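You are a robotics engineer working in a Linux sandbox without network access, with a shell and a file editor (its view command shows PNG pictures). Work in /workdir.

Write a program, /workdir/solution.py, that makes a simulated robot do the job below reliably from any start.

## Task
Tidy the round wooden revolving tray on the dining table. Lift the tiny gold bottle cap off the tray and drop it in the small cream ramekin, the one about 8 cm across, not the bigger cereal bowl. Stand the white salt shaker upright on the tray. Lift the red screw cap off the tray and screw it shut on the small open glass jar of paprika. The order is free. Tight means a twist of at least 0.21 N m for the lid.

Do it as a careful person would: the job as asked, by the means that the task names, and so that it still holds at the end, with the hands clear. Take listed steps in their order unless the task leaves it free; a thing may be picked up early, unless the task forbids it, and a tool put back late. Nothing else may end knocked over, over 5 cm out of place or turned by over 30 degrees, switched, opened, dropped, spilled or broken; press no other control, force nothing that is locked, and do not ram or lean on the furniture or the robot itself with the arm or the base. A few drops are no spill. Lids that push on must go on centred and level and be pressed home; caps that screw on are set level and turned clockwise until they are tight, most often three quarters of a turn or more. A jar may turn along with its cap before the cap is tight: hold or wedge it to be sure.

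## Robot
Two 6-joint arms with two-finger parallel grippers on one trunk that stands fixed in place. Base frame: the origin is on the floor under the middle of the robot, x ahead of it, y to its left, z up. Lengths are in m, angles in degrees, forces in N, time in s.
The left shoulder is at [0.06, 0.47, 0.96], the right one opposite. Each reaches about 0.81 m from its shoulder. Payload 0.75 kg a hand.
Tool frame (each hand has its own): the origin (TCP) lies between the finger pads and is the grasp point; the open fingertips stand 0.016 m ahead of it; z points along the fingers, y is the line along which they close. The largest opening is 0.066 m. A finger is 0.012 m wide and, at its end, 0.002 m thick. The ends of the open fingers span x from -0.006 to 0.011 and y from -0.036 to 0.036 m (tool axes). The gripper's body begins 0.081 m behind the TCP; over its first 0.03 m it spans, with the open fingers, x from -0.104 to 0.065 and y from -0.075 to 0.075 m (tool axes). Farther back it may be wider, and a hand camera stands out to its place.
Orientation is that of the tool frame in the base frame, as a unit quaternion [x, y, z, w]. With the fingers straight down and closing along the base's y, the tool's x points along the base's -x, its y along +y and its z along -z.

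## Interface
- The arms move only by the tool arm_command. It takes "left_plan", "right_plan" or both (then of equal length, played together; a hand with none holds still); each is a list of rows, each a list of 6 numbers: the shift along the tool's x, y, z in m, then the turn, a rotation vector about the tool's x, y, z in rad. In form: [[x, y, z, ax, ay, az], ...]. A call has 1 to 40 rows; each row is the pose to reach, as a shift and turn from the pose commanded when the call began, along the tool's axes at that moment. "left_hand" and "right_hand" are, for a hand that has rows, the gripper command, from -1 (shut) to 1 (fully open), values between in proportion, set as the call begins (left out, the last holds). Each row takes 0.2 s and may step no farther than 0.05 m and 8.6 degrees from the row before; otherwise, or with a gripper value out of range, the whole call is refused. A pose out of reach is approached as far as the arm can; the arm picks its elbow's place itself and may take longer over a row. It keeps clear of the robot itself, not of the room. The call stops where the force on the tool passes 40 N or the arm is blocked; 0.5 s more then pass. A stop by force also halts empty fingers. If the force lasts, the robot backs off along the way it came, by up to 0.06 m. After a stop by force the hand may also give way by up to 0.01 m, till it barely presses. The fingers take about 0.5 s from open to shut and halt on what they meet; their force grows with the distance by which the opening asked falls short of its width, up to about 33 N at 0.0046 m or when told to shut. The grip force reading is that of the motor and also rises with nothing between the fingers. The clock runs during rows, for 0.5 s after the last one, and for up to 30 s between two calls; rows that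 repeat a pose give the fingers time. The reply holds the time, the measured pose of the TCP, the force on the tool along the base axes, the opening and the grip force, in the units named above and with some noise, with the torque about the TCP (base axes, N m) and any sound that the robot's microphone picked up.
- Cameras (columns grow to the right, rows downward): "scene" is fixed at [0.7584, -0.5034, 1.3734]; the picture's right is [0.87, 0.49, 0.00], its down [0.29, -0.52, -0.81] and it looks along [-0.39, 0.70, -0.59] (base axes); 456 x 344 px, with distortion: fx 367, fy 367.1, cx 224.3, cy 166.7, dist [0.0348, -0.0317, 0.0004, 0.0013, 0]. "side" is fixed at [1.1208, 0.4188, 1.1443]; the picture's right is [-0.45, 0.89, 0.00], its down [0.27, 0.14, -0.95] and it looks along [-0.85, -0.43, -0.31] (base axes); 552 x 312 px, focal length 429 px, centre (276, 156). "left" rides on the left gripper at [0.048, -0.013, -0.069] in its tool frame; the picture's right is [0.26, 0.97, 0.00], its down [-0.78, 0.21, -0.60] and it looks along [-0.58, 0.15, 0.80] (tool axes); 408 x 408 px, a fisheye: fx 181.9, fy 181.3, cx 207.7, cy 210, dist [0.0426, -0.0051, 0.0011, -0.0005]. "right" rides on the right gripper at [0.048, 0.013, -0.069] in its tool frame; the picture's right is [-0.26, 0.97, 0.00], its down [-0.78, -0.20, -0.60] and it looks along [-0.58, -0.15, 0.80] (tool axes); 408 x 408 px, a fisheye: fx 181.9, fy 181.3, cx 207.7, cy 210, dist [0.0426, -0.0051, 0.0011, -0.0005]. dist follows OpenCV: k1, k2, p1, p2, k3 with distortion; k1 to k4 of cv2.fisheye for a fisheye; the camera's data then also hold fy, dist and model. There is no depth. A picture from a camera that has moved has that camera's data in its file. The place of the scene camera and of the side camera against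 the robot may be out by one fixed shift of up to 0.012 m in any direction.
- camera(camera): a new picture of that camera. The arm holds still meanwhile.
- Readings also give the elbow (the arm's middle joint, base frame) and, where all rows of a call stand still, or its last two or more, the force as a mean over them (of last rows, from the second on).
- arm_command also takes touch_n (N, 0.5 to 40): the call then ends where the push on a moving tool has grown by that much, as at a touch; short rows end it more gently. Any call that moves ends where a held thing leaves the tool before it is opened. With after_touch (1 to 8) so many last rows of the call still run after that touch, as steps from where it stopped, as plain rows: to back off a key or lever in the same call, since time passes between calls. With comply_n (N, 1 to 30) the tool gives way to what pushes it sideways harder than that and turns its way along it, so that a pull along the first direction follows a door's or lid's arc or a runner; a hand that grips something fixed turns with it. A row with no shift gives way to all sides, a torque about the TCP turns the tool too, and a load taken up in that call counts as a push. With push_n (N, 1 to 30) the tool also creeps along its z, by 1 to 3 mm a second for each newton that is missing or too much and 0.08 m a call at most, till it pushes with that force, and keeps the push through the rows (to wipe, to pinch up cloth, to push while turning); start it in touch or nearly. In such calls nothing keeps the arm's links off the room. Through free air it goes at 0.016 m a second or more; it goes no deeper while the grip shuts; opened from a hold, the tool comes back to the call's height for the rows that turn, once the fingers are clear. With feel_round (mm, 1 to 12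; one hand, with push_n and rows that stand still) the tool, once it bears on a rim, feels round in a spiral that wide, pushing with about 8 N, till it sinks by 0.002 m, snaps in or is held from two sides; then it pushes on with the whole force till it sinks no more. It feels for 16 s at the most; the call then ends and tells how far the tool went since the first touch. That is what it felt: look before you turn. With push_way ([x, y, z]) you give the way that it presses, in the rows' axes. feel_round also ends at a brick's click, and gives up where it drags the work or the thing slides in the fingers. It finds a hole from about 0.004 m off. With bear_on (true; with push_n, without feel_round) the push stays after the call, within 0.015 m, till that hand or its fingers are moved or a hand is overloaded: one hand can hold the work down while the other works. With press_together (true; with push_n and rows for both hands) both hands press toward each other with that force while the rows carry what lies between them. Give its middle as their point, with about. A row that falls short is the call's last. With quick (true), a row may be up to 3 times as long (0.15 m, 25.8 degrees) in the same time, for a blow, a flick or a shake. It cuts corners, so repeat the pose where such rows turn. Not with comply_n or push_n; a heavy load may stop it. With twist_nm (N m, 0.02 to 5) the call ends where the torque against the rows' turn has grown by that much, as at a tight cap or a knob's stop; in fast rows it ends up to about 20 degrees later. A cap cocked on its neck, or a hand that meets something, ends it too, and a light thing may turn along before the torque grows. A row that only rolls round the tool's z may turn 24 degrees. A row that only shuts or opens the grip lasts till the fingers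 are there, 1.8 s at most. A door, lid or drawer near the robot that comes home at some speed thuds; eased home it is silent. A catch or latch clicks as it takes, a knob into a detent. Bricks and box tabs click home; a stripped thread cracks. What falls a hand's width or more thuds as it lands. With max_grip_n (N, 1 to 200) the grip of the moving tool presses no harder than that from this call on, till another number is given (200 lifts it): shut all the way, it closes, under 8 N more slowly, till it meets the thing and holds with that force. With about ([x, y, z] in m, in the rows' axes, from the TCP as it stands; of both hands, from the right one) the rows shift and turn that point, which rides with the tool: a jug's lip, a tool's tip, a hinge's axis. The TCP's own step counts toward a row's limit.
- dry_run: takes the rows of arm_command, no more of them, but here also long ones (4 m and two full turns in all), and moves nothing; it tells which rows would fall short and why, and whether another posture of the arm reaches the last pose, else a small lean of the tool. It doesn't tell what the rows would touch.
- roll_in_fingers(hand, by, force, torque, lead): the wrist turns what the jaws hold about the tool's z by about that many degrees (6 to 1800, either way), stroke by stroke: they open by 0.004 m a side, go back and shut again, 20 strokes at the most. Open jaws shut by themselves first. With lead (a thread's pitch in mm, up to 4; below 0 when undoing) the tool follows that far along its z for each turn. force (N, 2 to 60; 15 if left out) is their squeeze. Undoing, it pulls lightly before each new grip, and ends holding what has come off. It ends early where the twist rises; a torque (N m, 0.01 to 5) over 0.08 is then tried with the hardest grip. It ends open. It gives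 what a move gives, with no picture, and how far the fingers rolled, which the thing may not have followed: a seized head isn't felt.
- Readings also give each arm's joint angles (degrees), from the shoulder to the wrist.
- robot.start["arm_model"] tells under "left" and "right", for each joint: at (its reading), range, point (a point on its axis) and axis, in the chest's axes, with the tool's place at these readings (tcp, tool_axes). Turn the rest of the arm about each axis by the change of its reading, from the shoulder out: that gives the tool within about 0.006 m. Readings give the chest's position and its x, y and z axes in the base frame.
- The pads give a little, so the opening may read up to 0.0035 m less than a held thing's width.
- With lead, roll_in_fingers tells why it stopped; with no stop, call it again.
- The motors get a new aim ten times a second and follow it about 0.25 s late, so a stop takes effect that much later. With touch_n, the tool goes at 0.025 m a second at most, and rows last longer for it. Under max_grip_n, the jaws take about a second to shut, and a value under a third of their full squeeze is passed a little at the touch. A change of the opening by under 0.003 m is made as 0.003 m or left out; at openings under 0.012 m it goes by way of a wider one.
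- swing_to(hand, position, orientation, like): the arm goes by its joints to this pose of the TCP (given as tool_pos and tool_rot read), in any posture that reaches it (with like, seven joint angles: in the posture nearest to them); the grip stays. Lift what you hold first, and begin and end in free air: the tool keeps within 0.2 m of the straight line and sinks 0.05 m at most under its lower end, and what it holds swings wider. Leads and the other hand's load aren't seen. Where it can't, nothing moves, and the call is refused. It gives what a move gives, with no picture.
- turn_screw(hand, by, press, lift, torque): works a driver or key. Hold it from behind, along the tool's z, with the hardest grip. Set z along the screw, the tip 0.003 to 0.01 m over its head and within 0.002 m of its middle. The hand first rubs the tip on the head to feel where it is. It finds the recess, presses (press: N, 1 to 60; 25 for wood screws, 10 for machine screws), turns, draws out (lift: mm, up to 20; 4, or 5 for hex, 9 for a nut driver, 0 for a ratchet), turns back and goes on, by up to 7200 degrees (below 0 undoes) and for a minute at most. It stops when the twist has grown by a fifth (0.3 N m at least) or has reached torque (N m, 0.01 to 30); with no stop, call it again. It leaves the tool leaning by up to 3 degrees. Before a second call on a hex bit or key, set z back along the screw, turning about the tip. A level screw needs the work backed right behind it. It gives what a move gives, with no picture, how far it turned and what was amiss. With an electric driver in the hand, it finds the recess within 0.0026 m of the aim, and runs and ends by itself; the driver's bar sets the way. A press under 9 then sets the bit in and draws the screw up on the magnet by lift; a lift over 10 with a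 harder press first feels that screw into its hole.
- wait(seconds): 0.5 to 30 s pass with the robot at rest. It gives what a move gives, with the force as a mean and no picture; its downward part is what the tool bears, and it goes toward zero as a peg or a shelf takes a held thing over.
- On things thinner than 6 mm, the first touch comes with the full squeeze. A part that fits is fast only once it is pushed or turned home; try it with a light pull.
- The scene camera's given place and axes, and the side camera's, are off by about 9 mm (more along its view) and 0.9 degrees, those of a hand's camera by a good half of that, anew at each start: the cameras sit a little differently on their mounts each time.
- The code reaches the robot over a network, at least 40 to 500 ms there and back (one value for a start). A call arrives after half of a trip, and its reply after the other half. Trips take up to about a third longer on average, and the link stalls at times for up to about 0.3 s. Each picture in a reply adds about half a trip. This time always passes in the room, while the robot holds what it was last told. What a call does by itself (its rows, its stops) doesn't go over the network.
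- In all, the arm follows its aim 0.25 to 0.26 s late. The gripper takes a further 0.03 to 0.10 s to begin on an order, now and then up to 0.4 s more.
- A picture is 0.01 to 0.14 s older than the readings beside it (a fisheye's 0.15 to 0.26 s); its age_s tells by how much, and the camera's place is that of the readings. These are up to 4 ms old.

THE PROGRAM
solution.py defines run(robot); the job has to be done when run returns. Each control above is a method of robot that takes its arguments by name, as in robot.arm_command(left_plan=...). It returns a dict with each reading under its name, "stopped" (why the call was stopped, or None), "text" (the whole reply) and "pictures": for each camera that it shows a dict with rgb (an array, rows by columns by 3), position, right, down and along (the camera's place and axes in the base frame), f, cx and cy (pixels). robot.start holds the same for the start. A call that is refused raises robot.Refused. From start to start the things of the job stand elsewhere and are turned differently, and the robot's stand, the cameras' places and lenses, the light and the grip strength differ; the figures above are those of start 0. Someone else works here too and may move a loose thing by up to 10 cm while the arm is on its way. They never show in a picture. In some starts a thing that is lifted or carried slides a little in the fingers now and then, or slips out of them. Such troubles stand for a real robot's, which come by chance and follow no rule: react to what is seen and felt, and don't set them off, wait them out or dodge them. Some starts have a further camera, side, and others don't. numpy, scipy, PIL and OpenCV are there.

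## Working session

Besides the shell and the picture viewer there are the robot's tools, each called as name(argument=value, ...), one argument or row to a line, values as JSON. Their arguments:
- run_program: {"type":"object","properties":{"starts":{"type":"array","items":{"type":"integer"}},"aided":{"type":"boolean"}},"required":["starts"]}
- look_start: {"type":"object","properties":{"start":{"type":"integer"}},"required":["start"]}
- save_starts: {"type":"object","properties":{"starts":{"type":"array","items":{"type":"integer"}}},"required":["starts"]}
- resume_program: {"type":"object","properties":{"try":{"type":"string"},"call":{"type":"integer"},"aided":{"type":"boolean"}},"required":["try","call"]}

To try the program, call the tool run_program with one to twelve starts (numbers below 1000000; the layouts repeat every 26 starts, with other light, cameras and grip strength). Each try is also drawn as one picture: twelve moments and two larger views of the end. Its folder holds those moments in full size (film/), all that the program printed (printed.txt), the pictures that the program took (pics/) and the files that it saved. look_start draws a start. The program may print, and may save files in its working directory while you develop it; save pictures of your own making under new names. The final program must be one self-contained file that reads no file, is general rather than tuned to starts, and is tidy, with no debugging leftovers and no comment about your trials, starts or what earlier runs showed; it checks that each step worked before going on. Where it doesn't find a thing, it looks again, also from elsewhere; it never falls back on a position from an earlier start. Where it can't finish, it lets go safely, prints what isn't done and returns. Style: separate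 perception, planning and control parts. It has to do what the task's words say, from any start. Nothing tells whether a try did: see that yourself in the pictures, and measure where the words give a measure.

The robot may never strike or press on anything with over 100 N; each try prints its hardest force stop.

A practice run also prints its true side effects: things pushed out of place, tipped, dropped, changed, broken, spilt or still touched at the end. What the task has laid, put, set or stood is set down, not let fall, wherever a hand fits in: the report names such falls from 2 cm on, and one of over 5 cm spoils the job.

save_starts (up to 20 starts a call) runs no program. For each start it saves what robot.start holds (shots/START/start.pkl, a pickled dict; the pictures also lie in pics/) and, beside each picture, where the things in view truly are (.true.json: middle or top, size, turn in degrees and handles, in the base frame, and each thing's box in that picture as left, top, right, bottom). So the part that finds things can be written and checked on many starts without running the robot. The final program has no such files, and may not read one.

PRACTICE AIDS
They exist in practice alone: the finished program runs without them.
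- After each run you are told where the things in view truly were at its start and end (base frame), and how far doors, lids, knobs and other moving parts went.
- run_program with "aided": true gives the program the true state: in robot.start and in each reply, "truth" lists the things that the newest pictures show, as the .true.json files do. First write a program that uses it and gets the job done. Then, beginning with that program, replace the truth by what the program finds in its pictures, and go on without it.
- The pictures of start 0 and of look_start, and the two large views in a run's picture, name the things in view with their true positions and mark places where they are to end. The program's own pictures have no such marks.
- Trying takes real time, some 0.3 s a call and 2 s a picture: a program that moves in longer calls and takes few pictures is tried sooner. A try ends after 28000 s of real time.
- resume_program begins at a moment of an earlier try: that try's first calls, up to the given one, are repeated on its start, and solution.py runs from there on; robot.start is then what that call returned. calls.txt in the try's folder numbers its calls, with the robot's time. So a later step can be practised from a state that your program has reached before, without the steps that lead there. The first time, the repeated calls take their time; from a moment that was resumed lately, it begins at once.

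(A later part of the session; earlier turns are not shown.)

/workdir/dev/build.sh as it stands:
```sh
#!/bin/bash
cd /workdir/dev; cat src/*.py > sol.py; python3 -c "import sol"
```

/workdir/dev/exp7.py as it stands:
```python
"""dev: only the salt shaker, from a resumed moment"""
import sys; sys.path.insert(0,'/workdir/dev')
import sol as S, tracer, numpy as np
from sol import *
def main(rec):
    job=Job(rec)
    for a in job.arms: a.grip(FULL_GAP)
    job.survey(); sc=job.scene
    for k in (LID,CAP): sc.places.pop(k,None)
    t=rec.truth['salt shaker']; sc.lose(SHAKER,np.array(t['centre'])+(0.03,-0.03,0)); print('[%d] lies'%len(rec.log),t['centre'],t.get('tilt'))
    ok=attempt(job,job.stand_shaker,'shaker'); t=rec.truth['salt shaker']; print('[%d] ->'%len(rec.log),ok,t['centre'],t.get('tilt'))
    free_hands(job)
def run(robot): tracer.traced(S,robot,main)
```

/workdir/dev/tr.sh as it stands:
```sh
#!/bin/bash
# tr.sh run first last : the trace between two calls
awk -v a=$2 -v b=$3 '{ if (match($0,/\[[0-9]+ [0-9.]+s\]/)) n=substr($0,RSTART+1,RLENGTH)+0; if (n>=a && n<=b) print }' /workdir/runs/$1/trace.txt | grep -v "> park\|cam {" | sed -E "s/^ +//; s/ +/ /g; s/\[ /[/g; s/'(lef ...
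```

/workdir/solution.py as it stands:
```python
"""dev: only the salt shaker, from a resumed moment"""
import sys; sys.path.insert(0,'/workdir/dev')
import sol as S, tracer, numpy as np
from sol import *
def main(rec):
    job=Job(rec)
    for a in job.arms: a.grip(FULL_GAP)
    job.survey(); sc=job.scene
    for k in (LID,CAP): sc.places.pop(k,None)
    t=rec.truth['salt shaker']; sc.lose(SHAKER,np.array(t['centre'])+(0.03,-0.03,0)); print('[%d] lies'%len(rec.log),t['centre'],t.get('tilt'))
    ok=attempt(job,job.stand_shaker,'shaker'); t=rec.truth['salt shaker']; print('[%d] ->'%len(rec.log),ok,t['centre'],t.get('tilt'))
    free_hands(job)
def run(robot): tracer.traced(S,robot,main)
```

```bash
cd /workdir; dev/tr.sh 049_start232 45 150 | cut -c1-200 | head -120
```

```text
= best_place(salt shaker) -> ([576. -18. 0.] 0.533) err [-33. -41.]
= best_side_place(salt shaker [639. -7. 0.] 0.160) -> ([618. 40. 0.] 0.743)
TROUBLE in look_round(salt shaker): the salt shaker has fallen over
> let_go(True)
[46 430.0s] arm17 r p[323.3 -466.3 332.6] t1 y1 l-0 F[11 1 4] T0.02 g66.1 
[47 431.3s] arm3 r p[310.8 -470.8 331.5] t0 y0 l-0 F[12 0 4] T0.03 g66.1 
> stand_shaker()
> look_round(tray)
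[48 434.5s] arm12 l p[471.7 173.9 203.4] t0 y-0 l1 F[-18 13 -5] T0.01 g65.7 
[49 435.9s] arm3 l p[471.1 172.2 198.6] t-0 y-0 l0 F[4 -2 7] T0.03 g65.7 
= best_place(tray) -> ([469. 171. 0.] 0.423) err [-1. 4.]
= look_round -> True
> right_shaker()
> search(salt shaker)
> look_round(salt shaker)
[51 438.8s] arm8 l p[603.3 53.7 204.7] t37 y-0 l0 F[-22 17 -2] T-0.03 g65.7 
[52 440.1s] arm3 l p[610. 48.4 203.9] t39 y-0 l0 F[-18 14 -1] T-0.12 g65.7 
= best_place(salt shaker) -> ([583. 18. 0.] 0.554) err [-26. -5.]
= best_side_place(salt shaker [618. 40. 0.] 0.160) -> ([617. 36. 0.] 0.716)
= look_round -> True
> pick(salt shaker)
> approach(salt shaker)
> choose([617. 36. 0.])
= rescue(left [617. 36. 0.]) -> None
= rescue(right [617. 36. 0.]) -> Choice(597 right t47 y15)
= choose -> Choice(597 right t47 y15)
[54 446.9s] arm17 l p[321.9 461.4 326. ] t1 y1 l-1 F[12 -2 5] T0.02 g65.7 
[55 448.2s] arm3 l p[308. 467.4 328.5] t0 y1 l-0 F[12 -2 5] T-0.00 g65.7 
[56 452.6s] arm18 r p[583.6 -4.5 110.4] t41 y15 l1 F[-23 -17 0] T0.03 g66.1 
= best_place(salt shaker) -> ([565. -27. 0.] 0.347) err [-44. -50.]
= best_side_place(salt shaker [617. 36. 0.] 0.125) -> ([617. 38. 0.] 0.722)
= rescue(right [617. 38. 0.]) -> Choice(601 right t47 y15)
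[58 456.2s] arm3 r p[586. -3.6 103.2] t41 y15 l0 F[-21 -16 3] T-0.02 g66.1 
[59 457.6s] arm3 r p[590. -2.4 98.8] t42 y15 l0 F[-16 -11 4] T0.02 g66.1 
= best_place(salt shaker) -> ([561. -32. 0.] 0.306) err [-48. -55.]
= best_side_place(salt shaker [617. 38. 0.] 0.125) -> ([618. 39. 0.] 0.706)
= approach -> Choice(601 right t47 y15)
> straddle_tall(right salt shaker P[590.5 -3.2 27. ] 0.048)
[61 459.6s] arm2 {h: 0.45} r p[590.9 -2. 99.2] t43 y15 l0 F[-17 -12 3] T0.05 g47.9 
[62 461.2s] arm4 r p[569.6 -28.2 59.6] t45 y15 l1 F[20 13 -8] T0.07 g47.9 
> stays(salt shaker)
= stays -> True
[64 463.0s] arm3 r p[577.3 -18. 62.1] t47 y15 l0 F[-15 -12 6] T-0.01 g47.9 
> stays(salt shaker)
= stays -> True
[66 464.9s] arm4 r p[584. -11. 44.] t47 y15 l-0 F[-17 -12 6] T-0.03 g47.9 
> stays(salt shaker)
= stays -> False
[68 466.3s] arm2 {h: 0.45} r p[584.1 -10.7 44.2] t47 y15 l-0 F[-16 -10 6] T-0.05 g47.9 
[69 468.3s] arm6 r p[567. -34.6 98. ] t47 y16 l0 F[17 12 -8] T-0.06 g47.9 
[70 469.6s] arm2 {h: 1.0} r p[566.7 -35.6 97.7] t47 y16 l0 F[16 12 -7] T0.05 g66.1 
TROUBLE in straddle_tall(right salt shaker P[590.5 -3.2 27. ] 0.048): the salt shaker is no longer before the fingers
> let_go(True)
[71 471.0s] arm3 r p[566.2 -35.4 101. ] t47 y16 l1 F[-1 2 -8] T0.04 g66.1 
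[72 475.3s] arm18 r p[318. -468.2 339.6] t4 y0 l-1 F[1 2 -9] T-0.02 g66.1 
[73 476.7s] arm3 r p[308.6 -471.2 325.2] t-1 y0 l-0 F[0 2 4] T-0.04 g66.1 
> stand_shaker()
> look_round(tray)
[74 479.9s] arm12 l p[470.3 174. 198.1] t-1 y-1 l0 F[-17 14 -5] T0.02 g65.7 
= best_place(tray) -> ([469. 171. 0.] 0.434) err [-1. 4.]
= look_round -> True
> right_shaker()
> search(salt shaker)
> look_round(salt shaker)
[76 482.8s] arm8 l p[602.9 56.5 197.7] t36 y-0 l0 F[-16 14 0] T-0.06 g65.7 
[77 484.1s] arm3 l p[609. 44.8 200.3] t39 y0 l-0 F[5 -3 4] T0.07 g65.7 
= best_place(salt shaker) -> ([583. 17. 0.] 0.540) err [-26. -6.]
= best_side_place(salt shaker [618. 39. 0.] 0.160) -> ([618. 36. 0.] 0.730)
= look_round -> True
> pick(salt shaker)
> approach(salt shaker)
> choose([618. 36. 0.])
= rescue(left [618. 36. 0.]) -> None
= rescue(right [618. 36. 0.]) -> Choice(596 right t47 y15)
= choose -> Choice(596 right t47 y15)
[79 490.8s] arm17 l p[323.8 464. 332.3] t1 y-0 l-0 F[12 -1 6] T-0.00 g65.7 
[80 492.1s] arm3 l p[310.9 471.3 330.1] t0 y-0 l0 F[10 -1 6] T-0.05 g65.7 
[81 496.5s] arm18 r p[589.6 -5.6 111.3] t42 y15 l0 F[-24 -18 1] T-0.02 g66.1 
= best_place(salt shaker) -> ([567. -27. 0.] 0.378) err [-42. -50.]
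= best_side_place(salt shaker [618. 36. 0.] 0.125) -> ([617. 38. 0.] 0.744)
= rescue(right [617. 38. 0.]) -> Choice(601 right t47 y15)
[83 499.9s] arm3 r p[588.9 -5. 107.4] t42 y15 l0 F[22 15 -3] T-0.04 g66.1 
[84 501.2s] arm3 r p[587.1 -4.9 90.3] t41 y15 l0 F[-20 -15 2] T0.03 g66.1 
= best_place(salt shaker) -> ([558. -35. 0.] 0.258) err [-51. -58.]
= best_side_place(salt shaker [617. 38. 0.] 0.125) -> ([617. 38. 0.] 0.708)
= approach -> Choice(601 right t47 y15)
> straddle_tall(right salt shaker P[589.5 -4.2 27. ] 0.048)
[86 503.0s] arm2 {h: 0.45} r p[587.8 -4.4 91.1] t41 y15 l0 F[-21 -17 2] T-0.05 g47.9 
[87 504.5s] arm4 r p[572.6 -26.2 77.3] t47 y16 l0 F[20 13 -8] T0.05 g47.9 
> stays(salt shaker)
= stays -> True
[89 506.3s] arm3 r p[581.8 -20. 68.3] t48 y15 l-0 F[-18 -12 6] T-0.06 g47.9 
> stays(salt shaker)
= stays -> True
[91 508.2s] arm4 r p[584.2 -11.4 44.7] t47 y15 l0 F[-20 -12 6] T-0.03 g47.9 
> stays(salt shaker)
= stays -> True
[93 510.0s] arm3 r p[588. -7.1 34.7] t47 y15 l0 F[-19 -12 6] T-0.05 g47.9 
[94 511.3s] arm3 r p[588.5 -3.2 27.4] t47 y15 l0 F[-19 -12 7] T-0.02 g47.9 
[95 513.1s] arm2 {h: -1.0} r p[587.5 -1.7 27.4] t47 y15 l0 F[-7 -4 7] T0.08 g40.3 
= pick -> Choice(601 right t47 y15)
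> bring(right P[390.8 138.1 54. ])
[96 515.2s] arm6 r p[586.5 -2.7 83.6] t47 y14 l0 F[22 14 -10] T-0.01 g40.3 
[97 518.7s] arm14 r p[388.9 138.1 89.1] t47 y-22 l0 F[-8 -23 4] T-0.04 g40.3 
[98 520.1s] arm3 r p[389.5 137.5 74.4] t47 y-22 l0 F[-8 -18 5] T-0.07 g40.3 
[99 521.4s] arm3 r p[391.5 139. 68.4] t47 y-22 l1 F[-10 -20 5] T0.02 g40.3 
> land(right P[390.8 138.1 54. ])
[100 522.7s] arm2 r p[392.6 138.9 68. ] t47 y-22 l0 F[2 5 4] T-0.04 g40.3 
[101 523.8s] arm2 r p[392. 138.7 64.8] t47 y-22 l0 F[-2 -3 4] T-0.08 g40.3 
[102 525.0s] arm2 r p[392. 138.9 64.3] t47 y-22 l0 F[0 -1 4] T-0.07 g40.3 
[103 526.1s] arm2 r p[391.7 137.8 58.9] t47 y-22 l0 F[-10 -21 5] T0.05 g40.3 
[104 527.2s] arm2 r p[393. 139.2 59.4] t48 y-22 l1 F[-3 -6 5] T-0.03 g40.3 
[105 528.4s] arm2 r p[392.7 139. 55.6] t48 y-22 l0 F[-6 -16 7] T-0.07 g40.3 
[106 529.5s] arm2 r p[392.8 140.4 55.8] t48 y-22 l1 F[-1 -1 5] T-0.04 g40.3 
[107 530.6s] arm2 r p[392.8 140.6 55.7] t48 y-22 l1 F[-7 -14 9] T-0.06 g40.3 
[108 531.6s] arm1 r p[393.3 140.9 56.2] t48 y-22 l1 F[-5 -12 1] T0.04 g40.3 
[109 532.9s] arm2 {h: 0.68} r p[394. 141.5 57.7] t49 y-22 l1 F[1 2 -1] T-0.06 g55.1 
[110 534.8s] arm6 r p[372.9 123.4 112.6] t50 y-23 l1 F[9 20 -7] T-0.06 g55.1 
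[111 536.0s] arm2 {h: 1.0} r p[372.7 123.2 112.6] t50 y-23 l1 F[7 18 -7] T0.03 g66.1 
> search(salt shaker)
```

```bash
cd /workdir; dev/build.sh; cp dev/exp7.py solution.py; ls runs | tail -30; sed -n 212,222p runs/045_start215/calls.txt | cut -c1-150; sed -n 288,294p runs/048_start239/calls.txt | cut -c1-150
```

```text
044_start217
044_start222
044_start224
045_start166
045_start175
045_start176
045_start180
045_start192
045_start211
045_start215
045_start226
045_start227
045_start228
045_start229
045_start230
047_start229
047_start231
048_start1010
048_start11
048_start229
048_start231
048_start232
048_start233
048_start234
048_start235
048_start236
048_start237
048_start238
048_start239
049_start232
212 346.0 s arm_command
213 347.0 s arm_command
214 348.6 s arm_command
215 350.4 s arm_command
216 354.2 s arm_command
217 355.6 s arm_command
218 359.1 s arm_command
219 359.4 s camera
220 363.4 s arm_command
221 364.8 s arm_command
222 368.8 s arm_command
288 410.2 s arm_command
289 412.0 s arm_command
290 415.5 s arm_command
291 416.7 s arm_command
292 420.6 s arm_command
293 420.7 s camera
294 425.1 s arm_command
```

resume_program(
  try="045_start215",
  call=217,
  aided=true,
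)

```text
start 215: the program ran to its end; ended at 723 s after 203 calls; force stops 0; side effects: none; picture: runs/050_start215/film.png
truly, at the start (base frame, m): bottle cap middle [0.573, 0.155, 0.78], turned 22.0 degrees; ramekin middle [0.292, 0.398, 0.77], turned -7.0 degrees; salt shaker middle [0.643, -0.113, 0.791], turned 141.0 degrees; middle of the revolving tray top [0.501, 0.135, 0.777], turned 45.0 degrees; spice jar middle [0.266, 0.197, 0.8], turned -97.0 degrees; lid middle [0.417, 0.149, 0.786], turned 45.0 degrees; revolving tray top middle [0.501, 0.135, 0.772], turned to -0.0 degrees (shut 0.0, open 360.0); blue dish cloth middle [0.621, 0.438, 0.751], its own corners [[0.843, 0.448, 0.751], [0.62, 0.652, 0.752], [0.41, 0.432, 0.751], [0.633, 0.227, 0.751]], 100% lying open
truly, at the end (base frame, m): bottle cap middle [0.289, 0.402, 0.759], turned 11.0 degrees; ramekin middle [0.292, 0.398, 0.77], turned -7.0 degrees; salt shaker middle [0.514, 0.132, 0.818], turned 114.0 degrees; middle of the revolving tray top [0.501, 0.135, 0.777], turned 45.0 degrees; spice jar middle [0.266, 0.194, 0.8], turned -97.0 degrees; lid middle [0.266, 0.194, 0.845], turned 123.0 degrees
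truly, parts that move: revolving tray top turns from 0 (shut) to 360 (open) degrees: -0 at the start, -0.3 to 0.8 on the way, 0.1 at the end
[40] lies [0.687, -0.057, 0.768] 95
[45] T: the salt shaker has fallen over
[67] T: the salt shaker is no longer before the fingers
[90] T: the salt shaker is no longer before the fingers
[151] T: a move was stopped (stopped in row 1 (left hand): the held thing left the tool; the commanded pose i
[162] T: the salt shaker has fallen over
[202] -> True [0.514, 0.132, 0.818] 0
calls 204 pics 61 time 723
```

View /workdir/runs/050_start215/film.png

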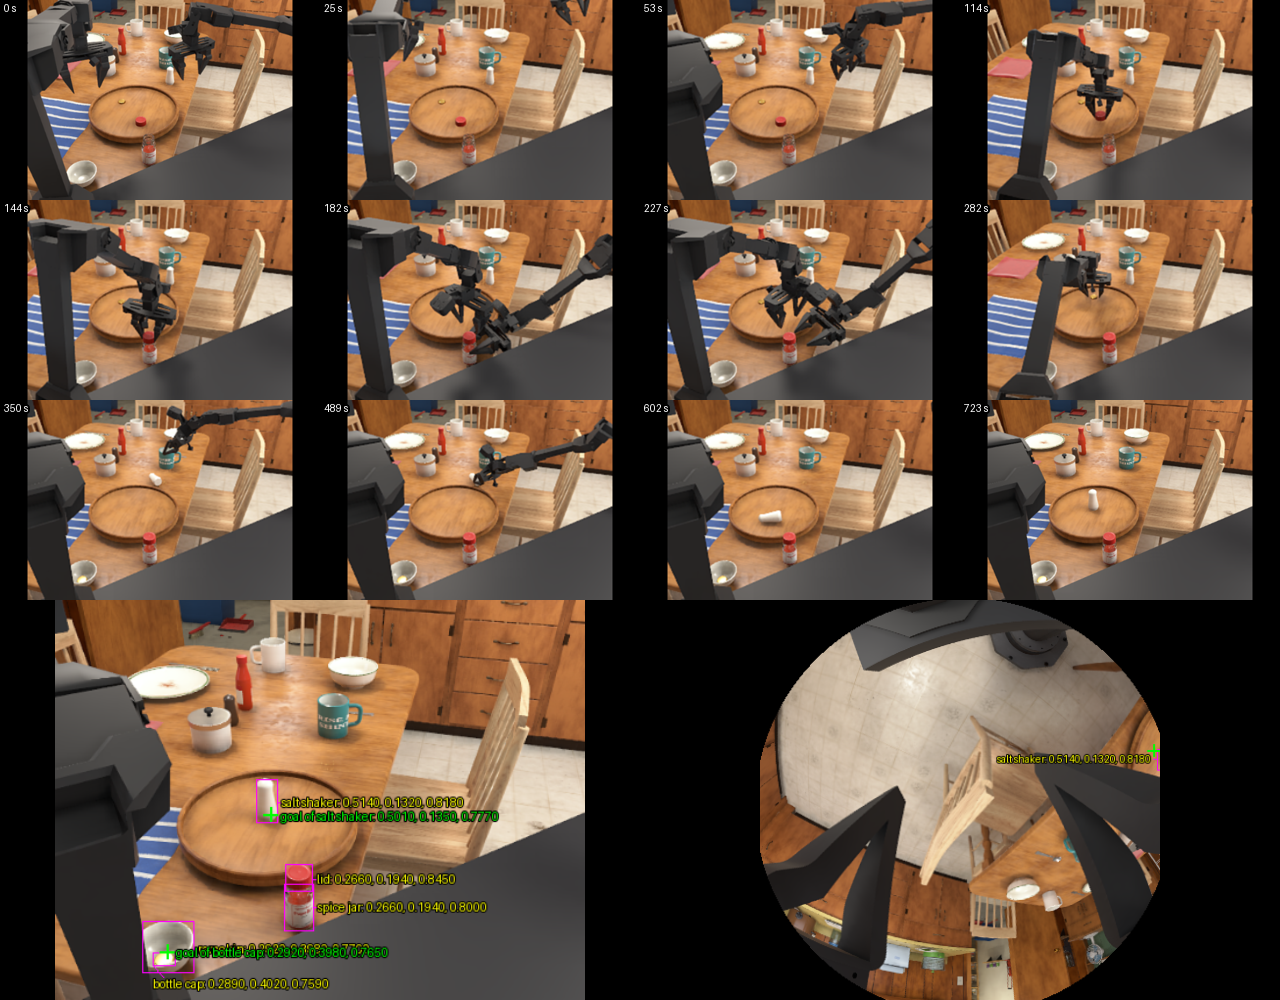

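```bash
cd /workdir; dev/tr.sh 050_start215 55 205 150 | grep -v "best_place\|> stays\|choose" | head -230
```

```text
[55 475.9s] arm5 r p[642.3 -64.2 123.2] t42 y-17 l1 F[3 2 6] T-0.02 g65.9 
= best_side_place(salt shaker [700. -62. 0.] 0.125) -> ([701. -62. 0.] 0.797)
= rescue(right [701. -62. 0.]) -> Choice(630 right t51 y-17)
[57 479.2s] arm3 r p[641.3 -67.1 119.8] t42 y-16 l-1 F[-25 -19 1] T0.08 g65.9 
[58 480.8s] arm4 r p[645.4 -66.4 95.5] t42 y-17 l0 F[-24 -18 3] T0.04 g65.9 
= best_side_place(salt shaker [701. -62. 0.] 0.125) -> ([701. -61. 0.] 0.764)
= approach -> Choice(630 right t51 y-17)
> straddle_tall(right salt shaker P[650.8 -58.6 26.5] 0.066)
[60 483.1s] arm4 r p[616.8 -72.1 57.1] t49 y-17 l-0 F[18 16 -11] T-0.11 g65.9 
= stays -> True
[62 485.0s] arm3 r p[628.9 -66.5 61.4] t51 y-17 l0 F[-16 -14 7] T0.06 g65.9 
= stays -> True
[64 487.1s] arm4 r p[637.9 -61.6 43.2] t51 y-17 l0 F[-17 -16 7] T0.08 g65.9 
= stays -> False
[66 488.8s] arm2 {h: 1.0} r p[638.1 -61.6 43.3] t51 y-17 l0 F[-15 -13 7] T0.09 g65.9 
[67 490.8s] arm6 r p[607.9 -73.4 92.6] t51 y-18 l1 F[17 16 -9] T-0.10 g65.9 
TROUBLE in straddle_tall(right salt shaker P[650.8 -58.6 26.5] 0.066): the salt shaker is no longer before the fingers
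> let_go(True)
[68 492.2s] arm3 r p[605.8 -73.3 92.8] t50 y-18 l1 F[2 1 -9] T0.03 g65.9 
[69 496.4s] arm17 r p[319.4 -467.6 338.7] t4 y0 l-0 F[5 1 -4] T-0.03 g65.9 
[70 497.8s] arm3 r p[311. -472.4 328.5] t0 y0 l-0 F[1 2 4] T-0.01 g65.9 
> stand_shaker()
> look_round(tray)
[71 501.3s] arm13 l p[501. 141.4 204.9] t0 y-0 l0 F[-22 17 -7] T-0.03 g65.6 
= look_round -> True
> right_shaker()
> search(salt shaker)
> look_round(salt shaker)
[73 505.4s] arm13 l p[319.1 462.9 328.9] t0 y0 l0 F[11 0 5] T0.06 g65.6 
[74 506.9s] arm3 l p[308.8 469.3 329.1] t-0 y-0 l-0 F[12 0 4] T-0.06 g65.6 
[75 510.9s] arm16 r p[643.3 -96.8 192.7] t38 y-0 l1 F[-26 -17 -4] T-0.05 g65.9 
= best_side_place(salt shaker [701. -61. 0.] 0.160) -> ([700. -62. 0.] 0.794)
= look_round -> True
> pick(salt shaker)
> approach(salt shaker)
= rescue(left [700. -62. 0.]) -> None
= rescue(right [700. -62. 0.]) -> Choice(630 right t51 y-17)
[77 515.0s] arm4 r p[635.2 -71. 172.4] t41 y-17 l0 F[-17 -13 0] T-0.04 g65.9 
[78 516.8s] arm5 r p[643.7 -63. 120.6] t43 y-17 l0 F[0 -1 6] T-0.02 g65.9 
= best_side_place(salt shaker [700. -62. 0.] 0.125) -> ([700. -62. 0.] 0.773)
= rescue(right [700. -62. 0.]) -> Choice(630 right t51 y-17)
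[80 520.4s] arm3 r p[641.1 -64.9 117. ] t42 y-17 l0 F[23 18 -5] T-0.05 g65.9 
[81 522.0s] arm4 r p[641.5 -65. 98.1] t42 y-17 l0 F[-7 -4 6] T-0.07 g65.9 
= best_side_place(salt shaker [700. -62. 0.] 0.125) -> ([702. -61. 0.] 0.756)
= approach -> Choice(630 right t51 y-17)
> straddle_tall(right salt shaker P[651.8 -58.6 26.5] 0.066)
[83 524.4s] arm4 r p[619.7 -67.9 74. ] t51 y-18 l0 F[18 16 -10] T-0.13 g65.9 
= stays -> True
[85 526.3s] arm3 r p[628.3 -67.7 49.2] t50 y-17 l0 F[-16 -15 7] T0.05 g65.9 
= stays -> True
[87 528.1s] arm3 r p[640.4 -61.2 40.8] t51 y-17 l-0 F[-17 -16 7] T0.06 g65.9 
= stays -> False
[89 529.9s] arm2 {h: 1.0} r p[640.8 -61.3 41. ] t51 y-17 l-0 F[-16 -14 7] T0.06 g65.9 
[90 532.1s] arm6 r p[611. -72.3 92.7] t51 y-18 l0 F[10 8 -9] T0.06 g65.9 
TROUBLE in straddle_tall(right salt shaker P[651.8 -58.6 26.5] 0.066): the salt shaker is no longer before the fingers
> let_go(True)
[91 533.6s] arm3 r p[610. -72. 94.8] t51 y-18 l1 F[5 3 -8] T0.01 g65.9 
[92 537.8s] arm17 r p[319.3 -465.9 338.7] t4 y-0 l0 F[6 1 -5] T-0.06 g65.9 
[93 539.2s] arm3 r p[313.9 -469.6 330.6] t0 y0 l0 F[0 2 4] T-0.03 g65.9 
> stand_shaker()
> look_round(tray)
[94 542.7s] arm13 l p[502.6 138.3 201.8] t0 y0 l0 F[-23 17 -6] T0.01 g65.6 
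= look_round -> True
> right_shaker()
> search(salt shaker)
> look_round(salt shaker)
[96 546.8s] arm13 l p[321.6 461.7 332.5] t0 y0 l0 F[12 -1 5] T0.03 g65.6 
[97 548.2s] arm3 l p[309.9 468.8 331.5] t-0 y0 l-0 F[11 0 5] T0.03 g65.6 
[98 552.2s] arm16 r p[643.2 -98.4 199.2] t38 y0 l0 F[-28 -17 -4] T-0.04 g65.9 
= best_side_place(salt shaker [702. -61. 0.] 0.160) -> ([700. -62. 0.] 0.787)
= look_round -> True
> pick(salt shaker)
> approach(salt shaker)
= rescue(left [700. -62. 0.]) -> None
= rescue(right [700. -62. 0.]) -> Choice(630 right t51 y-17)
[100 556.4s] arm4 r p[634.9 -73.6 183.3] t42 y-16 l0 F[1 0 5] T-0.10 g65.9 
[101 558.4s] arm6 r p[640.8 -66.3 110.7] t41 y-17 l-0 F[-22 -18 3] T-0.05 g65.9 
= best_side_place(salt shaker [700. -62. 0.] 0.125) -> ([702. -61. 0.] 0.770)
= rescue(right [702. -61. 0.]) -> Choice(630 right t51 y-17)
[103 561.8s] arm3 r p[640.5 -65.5 106.3] t41 y-17 l-0 F[6 4 4] T-0.09 g65.9 
[104 563.3s] arm3 r p[642.9 -65.8 93. ] t42 y-17 l-0 F[-18 -14 4] T-0.06 g65.9 
= best_side_place(salt shaker [702. -61. 0.] 0.125) -> ([702. -61. 0.] 0.750)
= approach -> Choice(630 right t51 y-17)
> straddle_tall(right salt shaker P[651.8 -58.6 26.5] 0.066)
[106 565.7s] arm4 r p[620.2 -68.7 69.8] t50 y-17 l0 F[18 17 -10] T-0.13 g65.9 
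= stays -> True
[108 567.6s] arm3 r p[631.8 -67.8 57.8] t51 y-17 l0 F[-16 -16 7] T0.06 g65.9 
= stays -> True
[110 569.5s] arm3 r p[640.1 -62.8 44.8] t51 y-17 l0 F[-17 -15 8] T0.06 g65.9 
= stays -> True
[112 571.3s] arm3 r p[647.1 -60.5 31.8] t51 y-17 l-0 F[-19 -16 8] T0.06 g65.9 
[113 572.7s] arm3 r p[651. -57.9 24.8] t51 y-17 l-0 F[-17 -15 7] T0.06 g65.9 
[114 574.3s] arm2 {h: -1.0} r p[652. -58.4 24.8] t51 y-17 l-0 F[-6 -5 5] T-0.04 g41.0 
= pick -> Choice(630 right t51 y-17)
> bring(right P[435.2 134.8 53.5])
[115 576.5s] arm6 r p[651.8 -60.3 81.2] t50 y-17 l-0 F[15 13 -11] T0.06 g41.0 
[116 580.7s] arm17 r p[431.1 136.2 75.4] t51 y22 l-0 F[-16 -19 5] T0.07 g39.7 
[117 582.1s] arm3 r p[434.2 135. 67.8] t51 y22 l-0 F[-14 -16 5] T-0.05 g39.7 
> land(right P[435.2 134.8 53.5])
[118 583.5s] arm2 r p[435.1 135.3 66.7] t51 y22 l0 F[3 3 4] T0.07 g39.7 
[119 584.7s] arm2 r p[435.4 135.2 62.7] t51 y22 l-0 F[-15 -18 6] T-0.08 g39.7 
[120 585.9s] arm2 r p[434.9 135.6 61.4] t51 y22 l-0 F[-12 -12 5] T0.11 g39.7 
[121 587.1s] arm2 r p[435.5 136.3 58.7] t51 y22 l-0 F[-18 -20 6] T-0.03 g39.7 
[122 588.3s] arm2 r p[435.2 136.1 55.8] t51 y22 l-0 F[-16 -17 7] T0.09 g39.7 
[123 589.5s] arm2 r p[435. 136.5 55.5] t51 y22 l-0 F[-13 -15 8] T0.12 g39.7 
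[124 590.7s] arm2 r p[435.7 137.3 54.8] t52 y22 l-0 F[-6 -8 6] T0.08 g39.7 
[125 591.7s] arm1 r p[436.2 137.2 54.8] t52 y22 l-0 F[5 4 -4] T0.06 g39.7 
[126 593.1s] arm2 {h: 0.66} r p[436. 137.5 55.2] t52 y22 l-1 F[5 4 -5] T-0.07 g54.7 
[127 595.2s] arm6 r p[430.1 106.6 113.2] t52 y24 l-1 F[15 17 -9] T-0.08 g54.7 
[128 596.6s] arm2 {h: 1.0} r p[429.9 106.2 113.5] t52 y24 l-1 F[13 16 -7] T0.09 g65.9 
> search(salt shaker)
> look_round(salt shaker)
[129 601.5s] arm20 r p[318.4 -466.1 338.7] t3 y1 l-1 F[2 1 -9] T-0.01 g65.9 
[130 602.9s] arm3 r p[311.2 -471.3 333.9] t1 y-0 l-0 F[-1 0 3] T0.01 g65.9 
[131 605.9s] arm11 l p[462.1 186.5 204.9] t-0 y-1 l1 F[-16 12 -4] T0.01 g65.6 
[132 607.4s] arm3 l p[463.4 182.7 199.3] t-0 y-0 l1 F[-8 7 1] T-0.05 g65.6 
= best_side_place(salt shaker [461.5 180.8 27. ] 0.160) -> ([449.5 191.8 27. ] 0.824)
= look_round -> True
> pick(salt shaker)
> approach(salt shaker)
= rescue(left [449.5 191.8 27. ]) -> Choice(81 left t-35 y101)
= rescue(right [449.5 191.8 27. ]) -> Choice(581 right t47 y7)
[134 614.1s] arm16 l p[452.6 199.1 184.7] t-35 y101 l2 F[19 -6 -1] T-0.07 g65.6 
[135 615.9s] arm5 l p[449.9 197.2 140.8] t-35 y101 l0 F[3 0 6] T0.02 g65.6 
= best_side_place(salt shaker [449.5 191.8 27. ] 0.125) -> ([448.5 193.8 27. ] 0.824)
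= rescue(left [448.5 193.8 27. ]) -> Choice(81 left t-35 y101)
[137 618.6s] arm3 l p[448.9 197.5 138.4] t-35 y101 l0 F[3 -2 5] T0.03 g65.6 
[138 620.0s] arm3 l p[452.1 197.9 121. ] t-35 y100 l-0 F[3 -1 6] T-0.03 g65.6 
= best_side_place(salt shaker [448.5 193.8 27. ] 0.125) -> ([448.5 193.8 27. ] 0.836)
= approach -> Choice(81 left t-35 y101)
> straddle_tall(left salt shaker P[450.6 198.5 51.4] 0.057)
[140 622.2s] arm2 {h: 0.73} l p[452.4 198.2 120.3] t-35 y101 l-0 F[1 0 3] T-0.04 g56.6 
[141 623.8s] arm4 l p[461.1 218.9 107.6] t-35 y98 l-0 F[0 -1 3] T-0.04 g56.6 
= stays -> True
[143 626.0s] arm4 l p[457.9 213.4 89. ] t-35 y99 l-0 F[4 0 5] T0.01 g56.6 
= stays -> True
[145 628.0s] arm4 l p[454.2 206.1 69.1] t-35 y100 l-0 F[4 0 4] T-0.02 g56.6 
= stays -> True
[147 629.8s] arm3 l p[452.1 203.1 58.5] t-35 y100 l-0 F[4 0 5] T-0.05 g56.6 
[148 631.2s] arm3 l p[450.3 198.8 51.4] t-35 y101 l0 F[-11 6 5] T-0.06 g56.6 
[149 632.6s] arm2 {h: -1.0} l p[451.5 197.9 51.3] t-35 y101 l0 F[-5 3 5] T-0.11 g29.8 
= pick -> Choice(81 left t-35 y101)
> bring(left P[499.4 138.6 86. ])
[150 634.5s] arm5 l p[450. 198.7 106.2] t-35 y101 l0 F[-1 1 -9] T0.03 g19.8 
[151 635.6s] arm19 l p[450.2 198.7 106.4] t-35 y101 l0 F[1 -1 1] T-0.03 g0.0 STOP stopped in row 1 (left hand): the held thing left the tool; the comm
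TROUBLE in bring(left P[499.4 138.6 86. ]): a move was stopped (stopped in row 1 (left hand): the held thing left the tool; the commanded pose is now 
> let_go(True)
[152 636.6s] arm1 l p[449.9 198.5 105.7] t-35 y102 l0 F[14 -4 -3] T-0.07 g0.0 
[153 638.4s] arm2 {h: 1.0} l p[449.6 198.1 106. ] t-35 y102 l0 F[10 -4 -3] T-0.04 g65.9 
[154 640.4s] arm6 l p[457.7 219.2 165.3] t-35 y100 l0 F[-1 -1 -8] T0.04 g65.9 
[155 641.8s] arm3 l p[457.9 220.2 170.6] t-35 y100 l-0 F[-1 0 -8] T-0.02 g65.9 
[156 645.1s] arm12 l p[317.5 461.7 331.1] t-2 y5 l-1 F[12 -2 6] T0.05 g65.9 
[157 646.5s] arm3 l p[308.8 470.3 331.5] t1 y0 l-1 F[11 0 6] T0.08 g65.9 
> stand_shaker()
> look_round(tray)
[158 649.9s] arm13 l p[501.7 136.4 197.1] t-0 y0 l0 F[-22 17 -7] T0.02 g65.9 
= look_round -> True
> fetch(salt shaker 72)
> search(salt shaker)
> look_round(salt shaker)
[160 652.2s] arm4 l p[455.2 190.5 197.6] t-1 y0 l0 F[17 -14 2] T-0.03 g65.9 
[161 653.6s] arm3 l p[449.6 198.6 199.5] t-0 y0 l-0 F[16 -12 1] T-0.01 g65.9 
= best_side_place(salt shaker [450.2 198.7 27. ] 0.160) -> ([463.2 221.7 27. ] 0.788)
TROUBLE in look_round(salt shaker): the salt shaker has fallen over
> let_go(True)
[163 655.9s] arm3 l p[449.2 198.8 202.6] t-0 y0 l-0 F[0 0 -8] T0.04 g65.9 
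[164 659.1s] arm12 l p[319.1 462.2 333. ] t1 y-0 l-0 F[11 -1 4] T0.01 g65.9 
[165 660.5s] arm3 l p[307.4 471.1 330.9] t0 y-0 l-0 F[12 -2 5] T-0.02 g65.9 
> stand_shaker()
> look_round(tray)
[166 664.0s] arm13 l p[503. 138.4 197.5] t-0 y0 l1 F[-18 14 -4] T0.00 g65.9 
= look_round -> True
> right_shaker()
> search(salt shaker)
> look_round(salt shaker)
[168 666.3s] arm4 l p[470.2 213.6 191.6] t-1 y-0 l0 F[18 -12 2] T0.03 g65.9 
[169 667.7s] arm3 l p[463.3 220.7 201.4] t0 y0 l-0 F[17 -12 2] T-0.02 g65.9 
= best_side_place(salt shaker [463.2 221.7 27. ] 0.160) -> ([464.2 221.7 27. ] 0.797)
= look_round -> True
> pick(salt shaker)
> approach(salt shaker)
= rescue(left [464.2 221.7 27. ]) -> Choice(81 left t-35 y94)
= rescue(right [464.2 221.7 27. ]) -> None
[171 673.2s] arm15 l p[466. 226.3 202. ] t-35 y94 l0 F[20 -6 0] T-0.08 g65.9 
[172 675.2s] arm6 l p[466.4 227.1 146. ] t-35 y94 l-1 F[4 -2 6] T-0.02 g65.9 
= best_side_place(salt shaker [464.2 221.7 27. ] 0.125) -> ([463.2 222.7 27. ] 0.818)
= rescue(left [463.2 222.7 27. ]) -> Choice(82 left t-35 y94)
[174 678.0s] arm3 l p[465.1 227.9 145.5] t-35 y94 l-0 F[-13 4 0] T0.02 g65.9 
[175 679.6s] arm4 l p[464. 225.8 119.9] t-35 y94 l0 F[2 1 4] T-0.03 g65.9 
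= best_side_place(salt shaker [463.2 222.7 27. ] 0.125) -> ([463.2 222.7 27. ] 0.832)
= approach -> Choice(82 left t-35 y94)
> straddle_tall(left salt shaker P[465.5 227.3 51.4] 0.057)
[177 681.9s] arm2 {h: 0.73} l p[463.3 225.6 118.9] t-35 y94 l0 F[-3 2 5] T-0.00 g57.0 
[178 683.5s] arm4 l p[474.9 246. 108.4] t-35 y91 l0 F[-16 3 2] T0.08 g57.0 
= stays -> True
[180 685.7s] arm4 l p[472.4 238.9 87.2] t-35 y92 l-0 F[3 0 5] T-0.05 g57.0 
= stays -> True
[182 687.5s] arm3 l p[469.5 235.6 70.5] t-35 y93 l-0 F[4 0 5] T-0.05 g57.0 
= stays -> True
[184 689.5s] arm3 l p[467.4 230.2 58.1] t-35 y93 l-0 F[3 -1 5] T-0.07 g57.0 
[185 690.8s] arm3 l p[465.4 226.6 50.7] t-35 y94 l0 F[3 1 5] T-0.07 g57.0 
[186 692.2s] arm2 {h: -1.0} l p[465.1 226.4 50.7] t-35 y94 l0 F[0 1 7] T-0.08 g30.1 
= pick -> Choice(82 left t-35 y94)
> bring(left P[499.4 138.6 86. ])
[187 694.3s] arm6 l p[465.5 225. 111.1] t-35 y94 l0 F[0 0 -8] T0.02 g30.1 
[188 699.0s] arm19 l p[499.2 142.6 109.8] t60 y15 l0 F[2 -4 4] T0.04 g29.4 
[189 700.4s] arm3 l p[498.6 138.8 99.9] t60 y15 l0 F[-8 8 6] T0.07 g29.4 
> land(left P[499.4 138.6 86. ])
[190 701.6s] arm2 l p[500.1 138.2 97.3] t60 y15 l0 F[-8 8 5] T-0.02 g29.4 
[191 702.8s] arm2 l p[500.9 138.5 95.3] t60 y15 l0 F[-8 9 6] T0.06 g29.4 
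[192 704.0s] arm2 l p[501.2 137.9 92.3] t60 y15 l0 F[-8 7 6] T0.08 g29.4 
[193 705.2s] arm2 l p[501.9 137.2 92.1] t60 y15 l0 F[-6 5 6] T0.07 g29.4 
[194 706.4s] arm2 l p[502.2 136.7 91.8] t61 y15 l0 F[-8 6 9] T0.07 g29.4 
[195 707.4s] arm1 l p[502.3 136.4 91.9] t61 y15 l-0 F[-5 2 -2] T0.08 g29.4 
[196 709.2s] arm2 {h: 1.0} l p[502.3 136.3 92. ] t61 y15 l0 F[0 2 1] T-0.02 g65.9 
[197 711.3s] arm6 l p[468.4 149.2 142. ] t61 y16 l-0 F[10 -8 -10] T-0.08 g65.9 
> stands(salt shaker [501. 138. 27.] 0.055)
> look_round(salt shaker)
[198 712.9s] arm4 l p[467.5 148. 180.3] t61 y17 l-0 F[0 0 -9] T-0.03 g65.9 
[199 715.5s] arm8 l p[492.4 141. 199.3] t24 y6 l-0 F[-15 10 -2] T-0.03 g65.9 
[200 717.3s] arm5 l p[504.8 135.9 197.8] t2 y0 l0 F[-23 16 -6] T0.05 g65.9 
= best_side_place(salt shaker [504.5 136. 27. ] 0.160) -> ([350.5 -3. 0. ] 0.444)
= look_round -> True
= stands -> True
> let_go(True)
[202 721.9s] arm14 l p[317.6 465.2 333. ] t1 y-0 l-1 F[11 -1 5] T0.01 g65.9 
[203 723.2s] arm3 l p[307.4 472.6 328.8] t-0 y-0 l-1 F[12 -1 6] T0.01 g65.9 
```

resume_program(
  try="048_start239",
  call=291,
  aided=true,
)

```text
start 239: the program ran to its end; ended at 1019 s after 217 calls; force stops 0; side effects: salt shaker tipped; picture: runs/051_start239/film.png
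truly, at the start (base frame, m): bottle cap middle [0.546, -0.021, 0.78], turned 22.0 degrees; ramekin middle [0.437, 0.229, 0.77], turned -39.0 degrees; salt shaker middle [0.626, -0.15, 0.791], turned 20.0 degrees; middle of the revolving tray top [0.586, 0.05, 0.777], turned 45.0 degrees; spice jar middle [0.339, 0.206, 0.8], turned -131.0 degrees; lid middle [0.501, 0.064, 0.786], turned 45.0 degrees; revolving tray top middle [0.586, 0.05, 0.772], turned to -0.0 degrees (shut 0.0, open 360.0)
truly, at the end (base frame, m): bottle cap middle [0.435, 0.232, 0.759], turned 37.0 degrees; ramekin middle [0.437, 0.229, 0.77], turned -39.0 degrees; salt shaker middle [0.563, 0.083, 0.795], turned 3.0 degrees; middle of the revolving tray top [0.586, 0.05, 0.777], turned 46.0 degrees; spice jar middle [0.341, 0.204, 0.8], turned -131.0 degrees; lid middle [0.341, 0.204, 0.845], turned 143.0 degrees
truly, parts that move: revolving tray top turns from 0 (shut) to 360 (open) degrees: -0 at the start, -0 to 1.3 on the way, 1 at the end
[40] lies [0.729, -0.172, 0.768] 95
[45] T: the salt shaker has fallen over
[86] T: the salt shaker has come upright
[144] T: no hand gets at the salt shaker
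[148] T: no hand gets at the salt shaker
[159] T: no hand gets at the salt shaker
[170] T: no hand gets at the salt shaker
Not done: shaker, because no hand gets at the salt shaker.
[218] -> False [0.563, 0.083, 0.795] 95
calls 218 pics 81 time 1019
```

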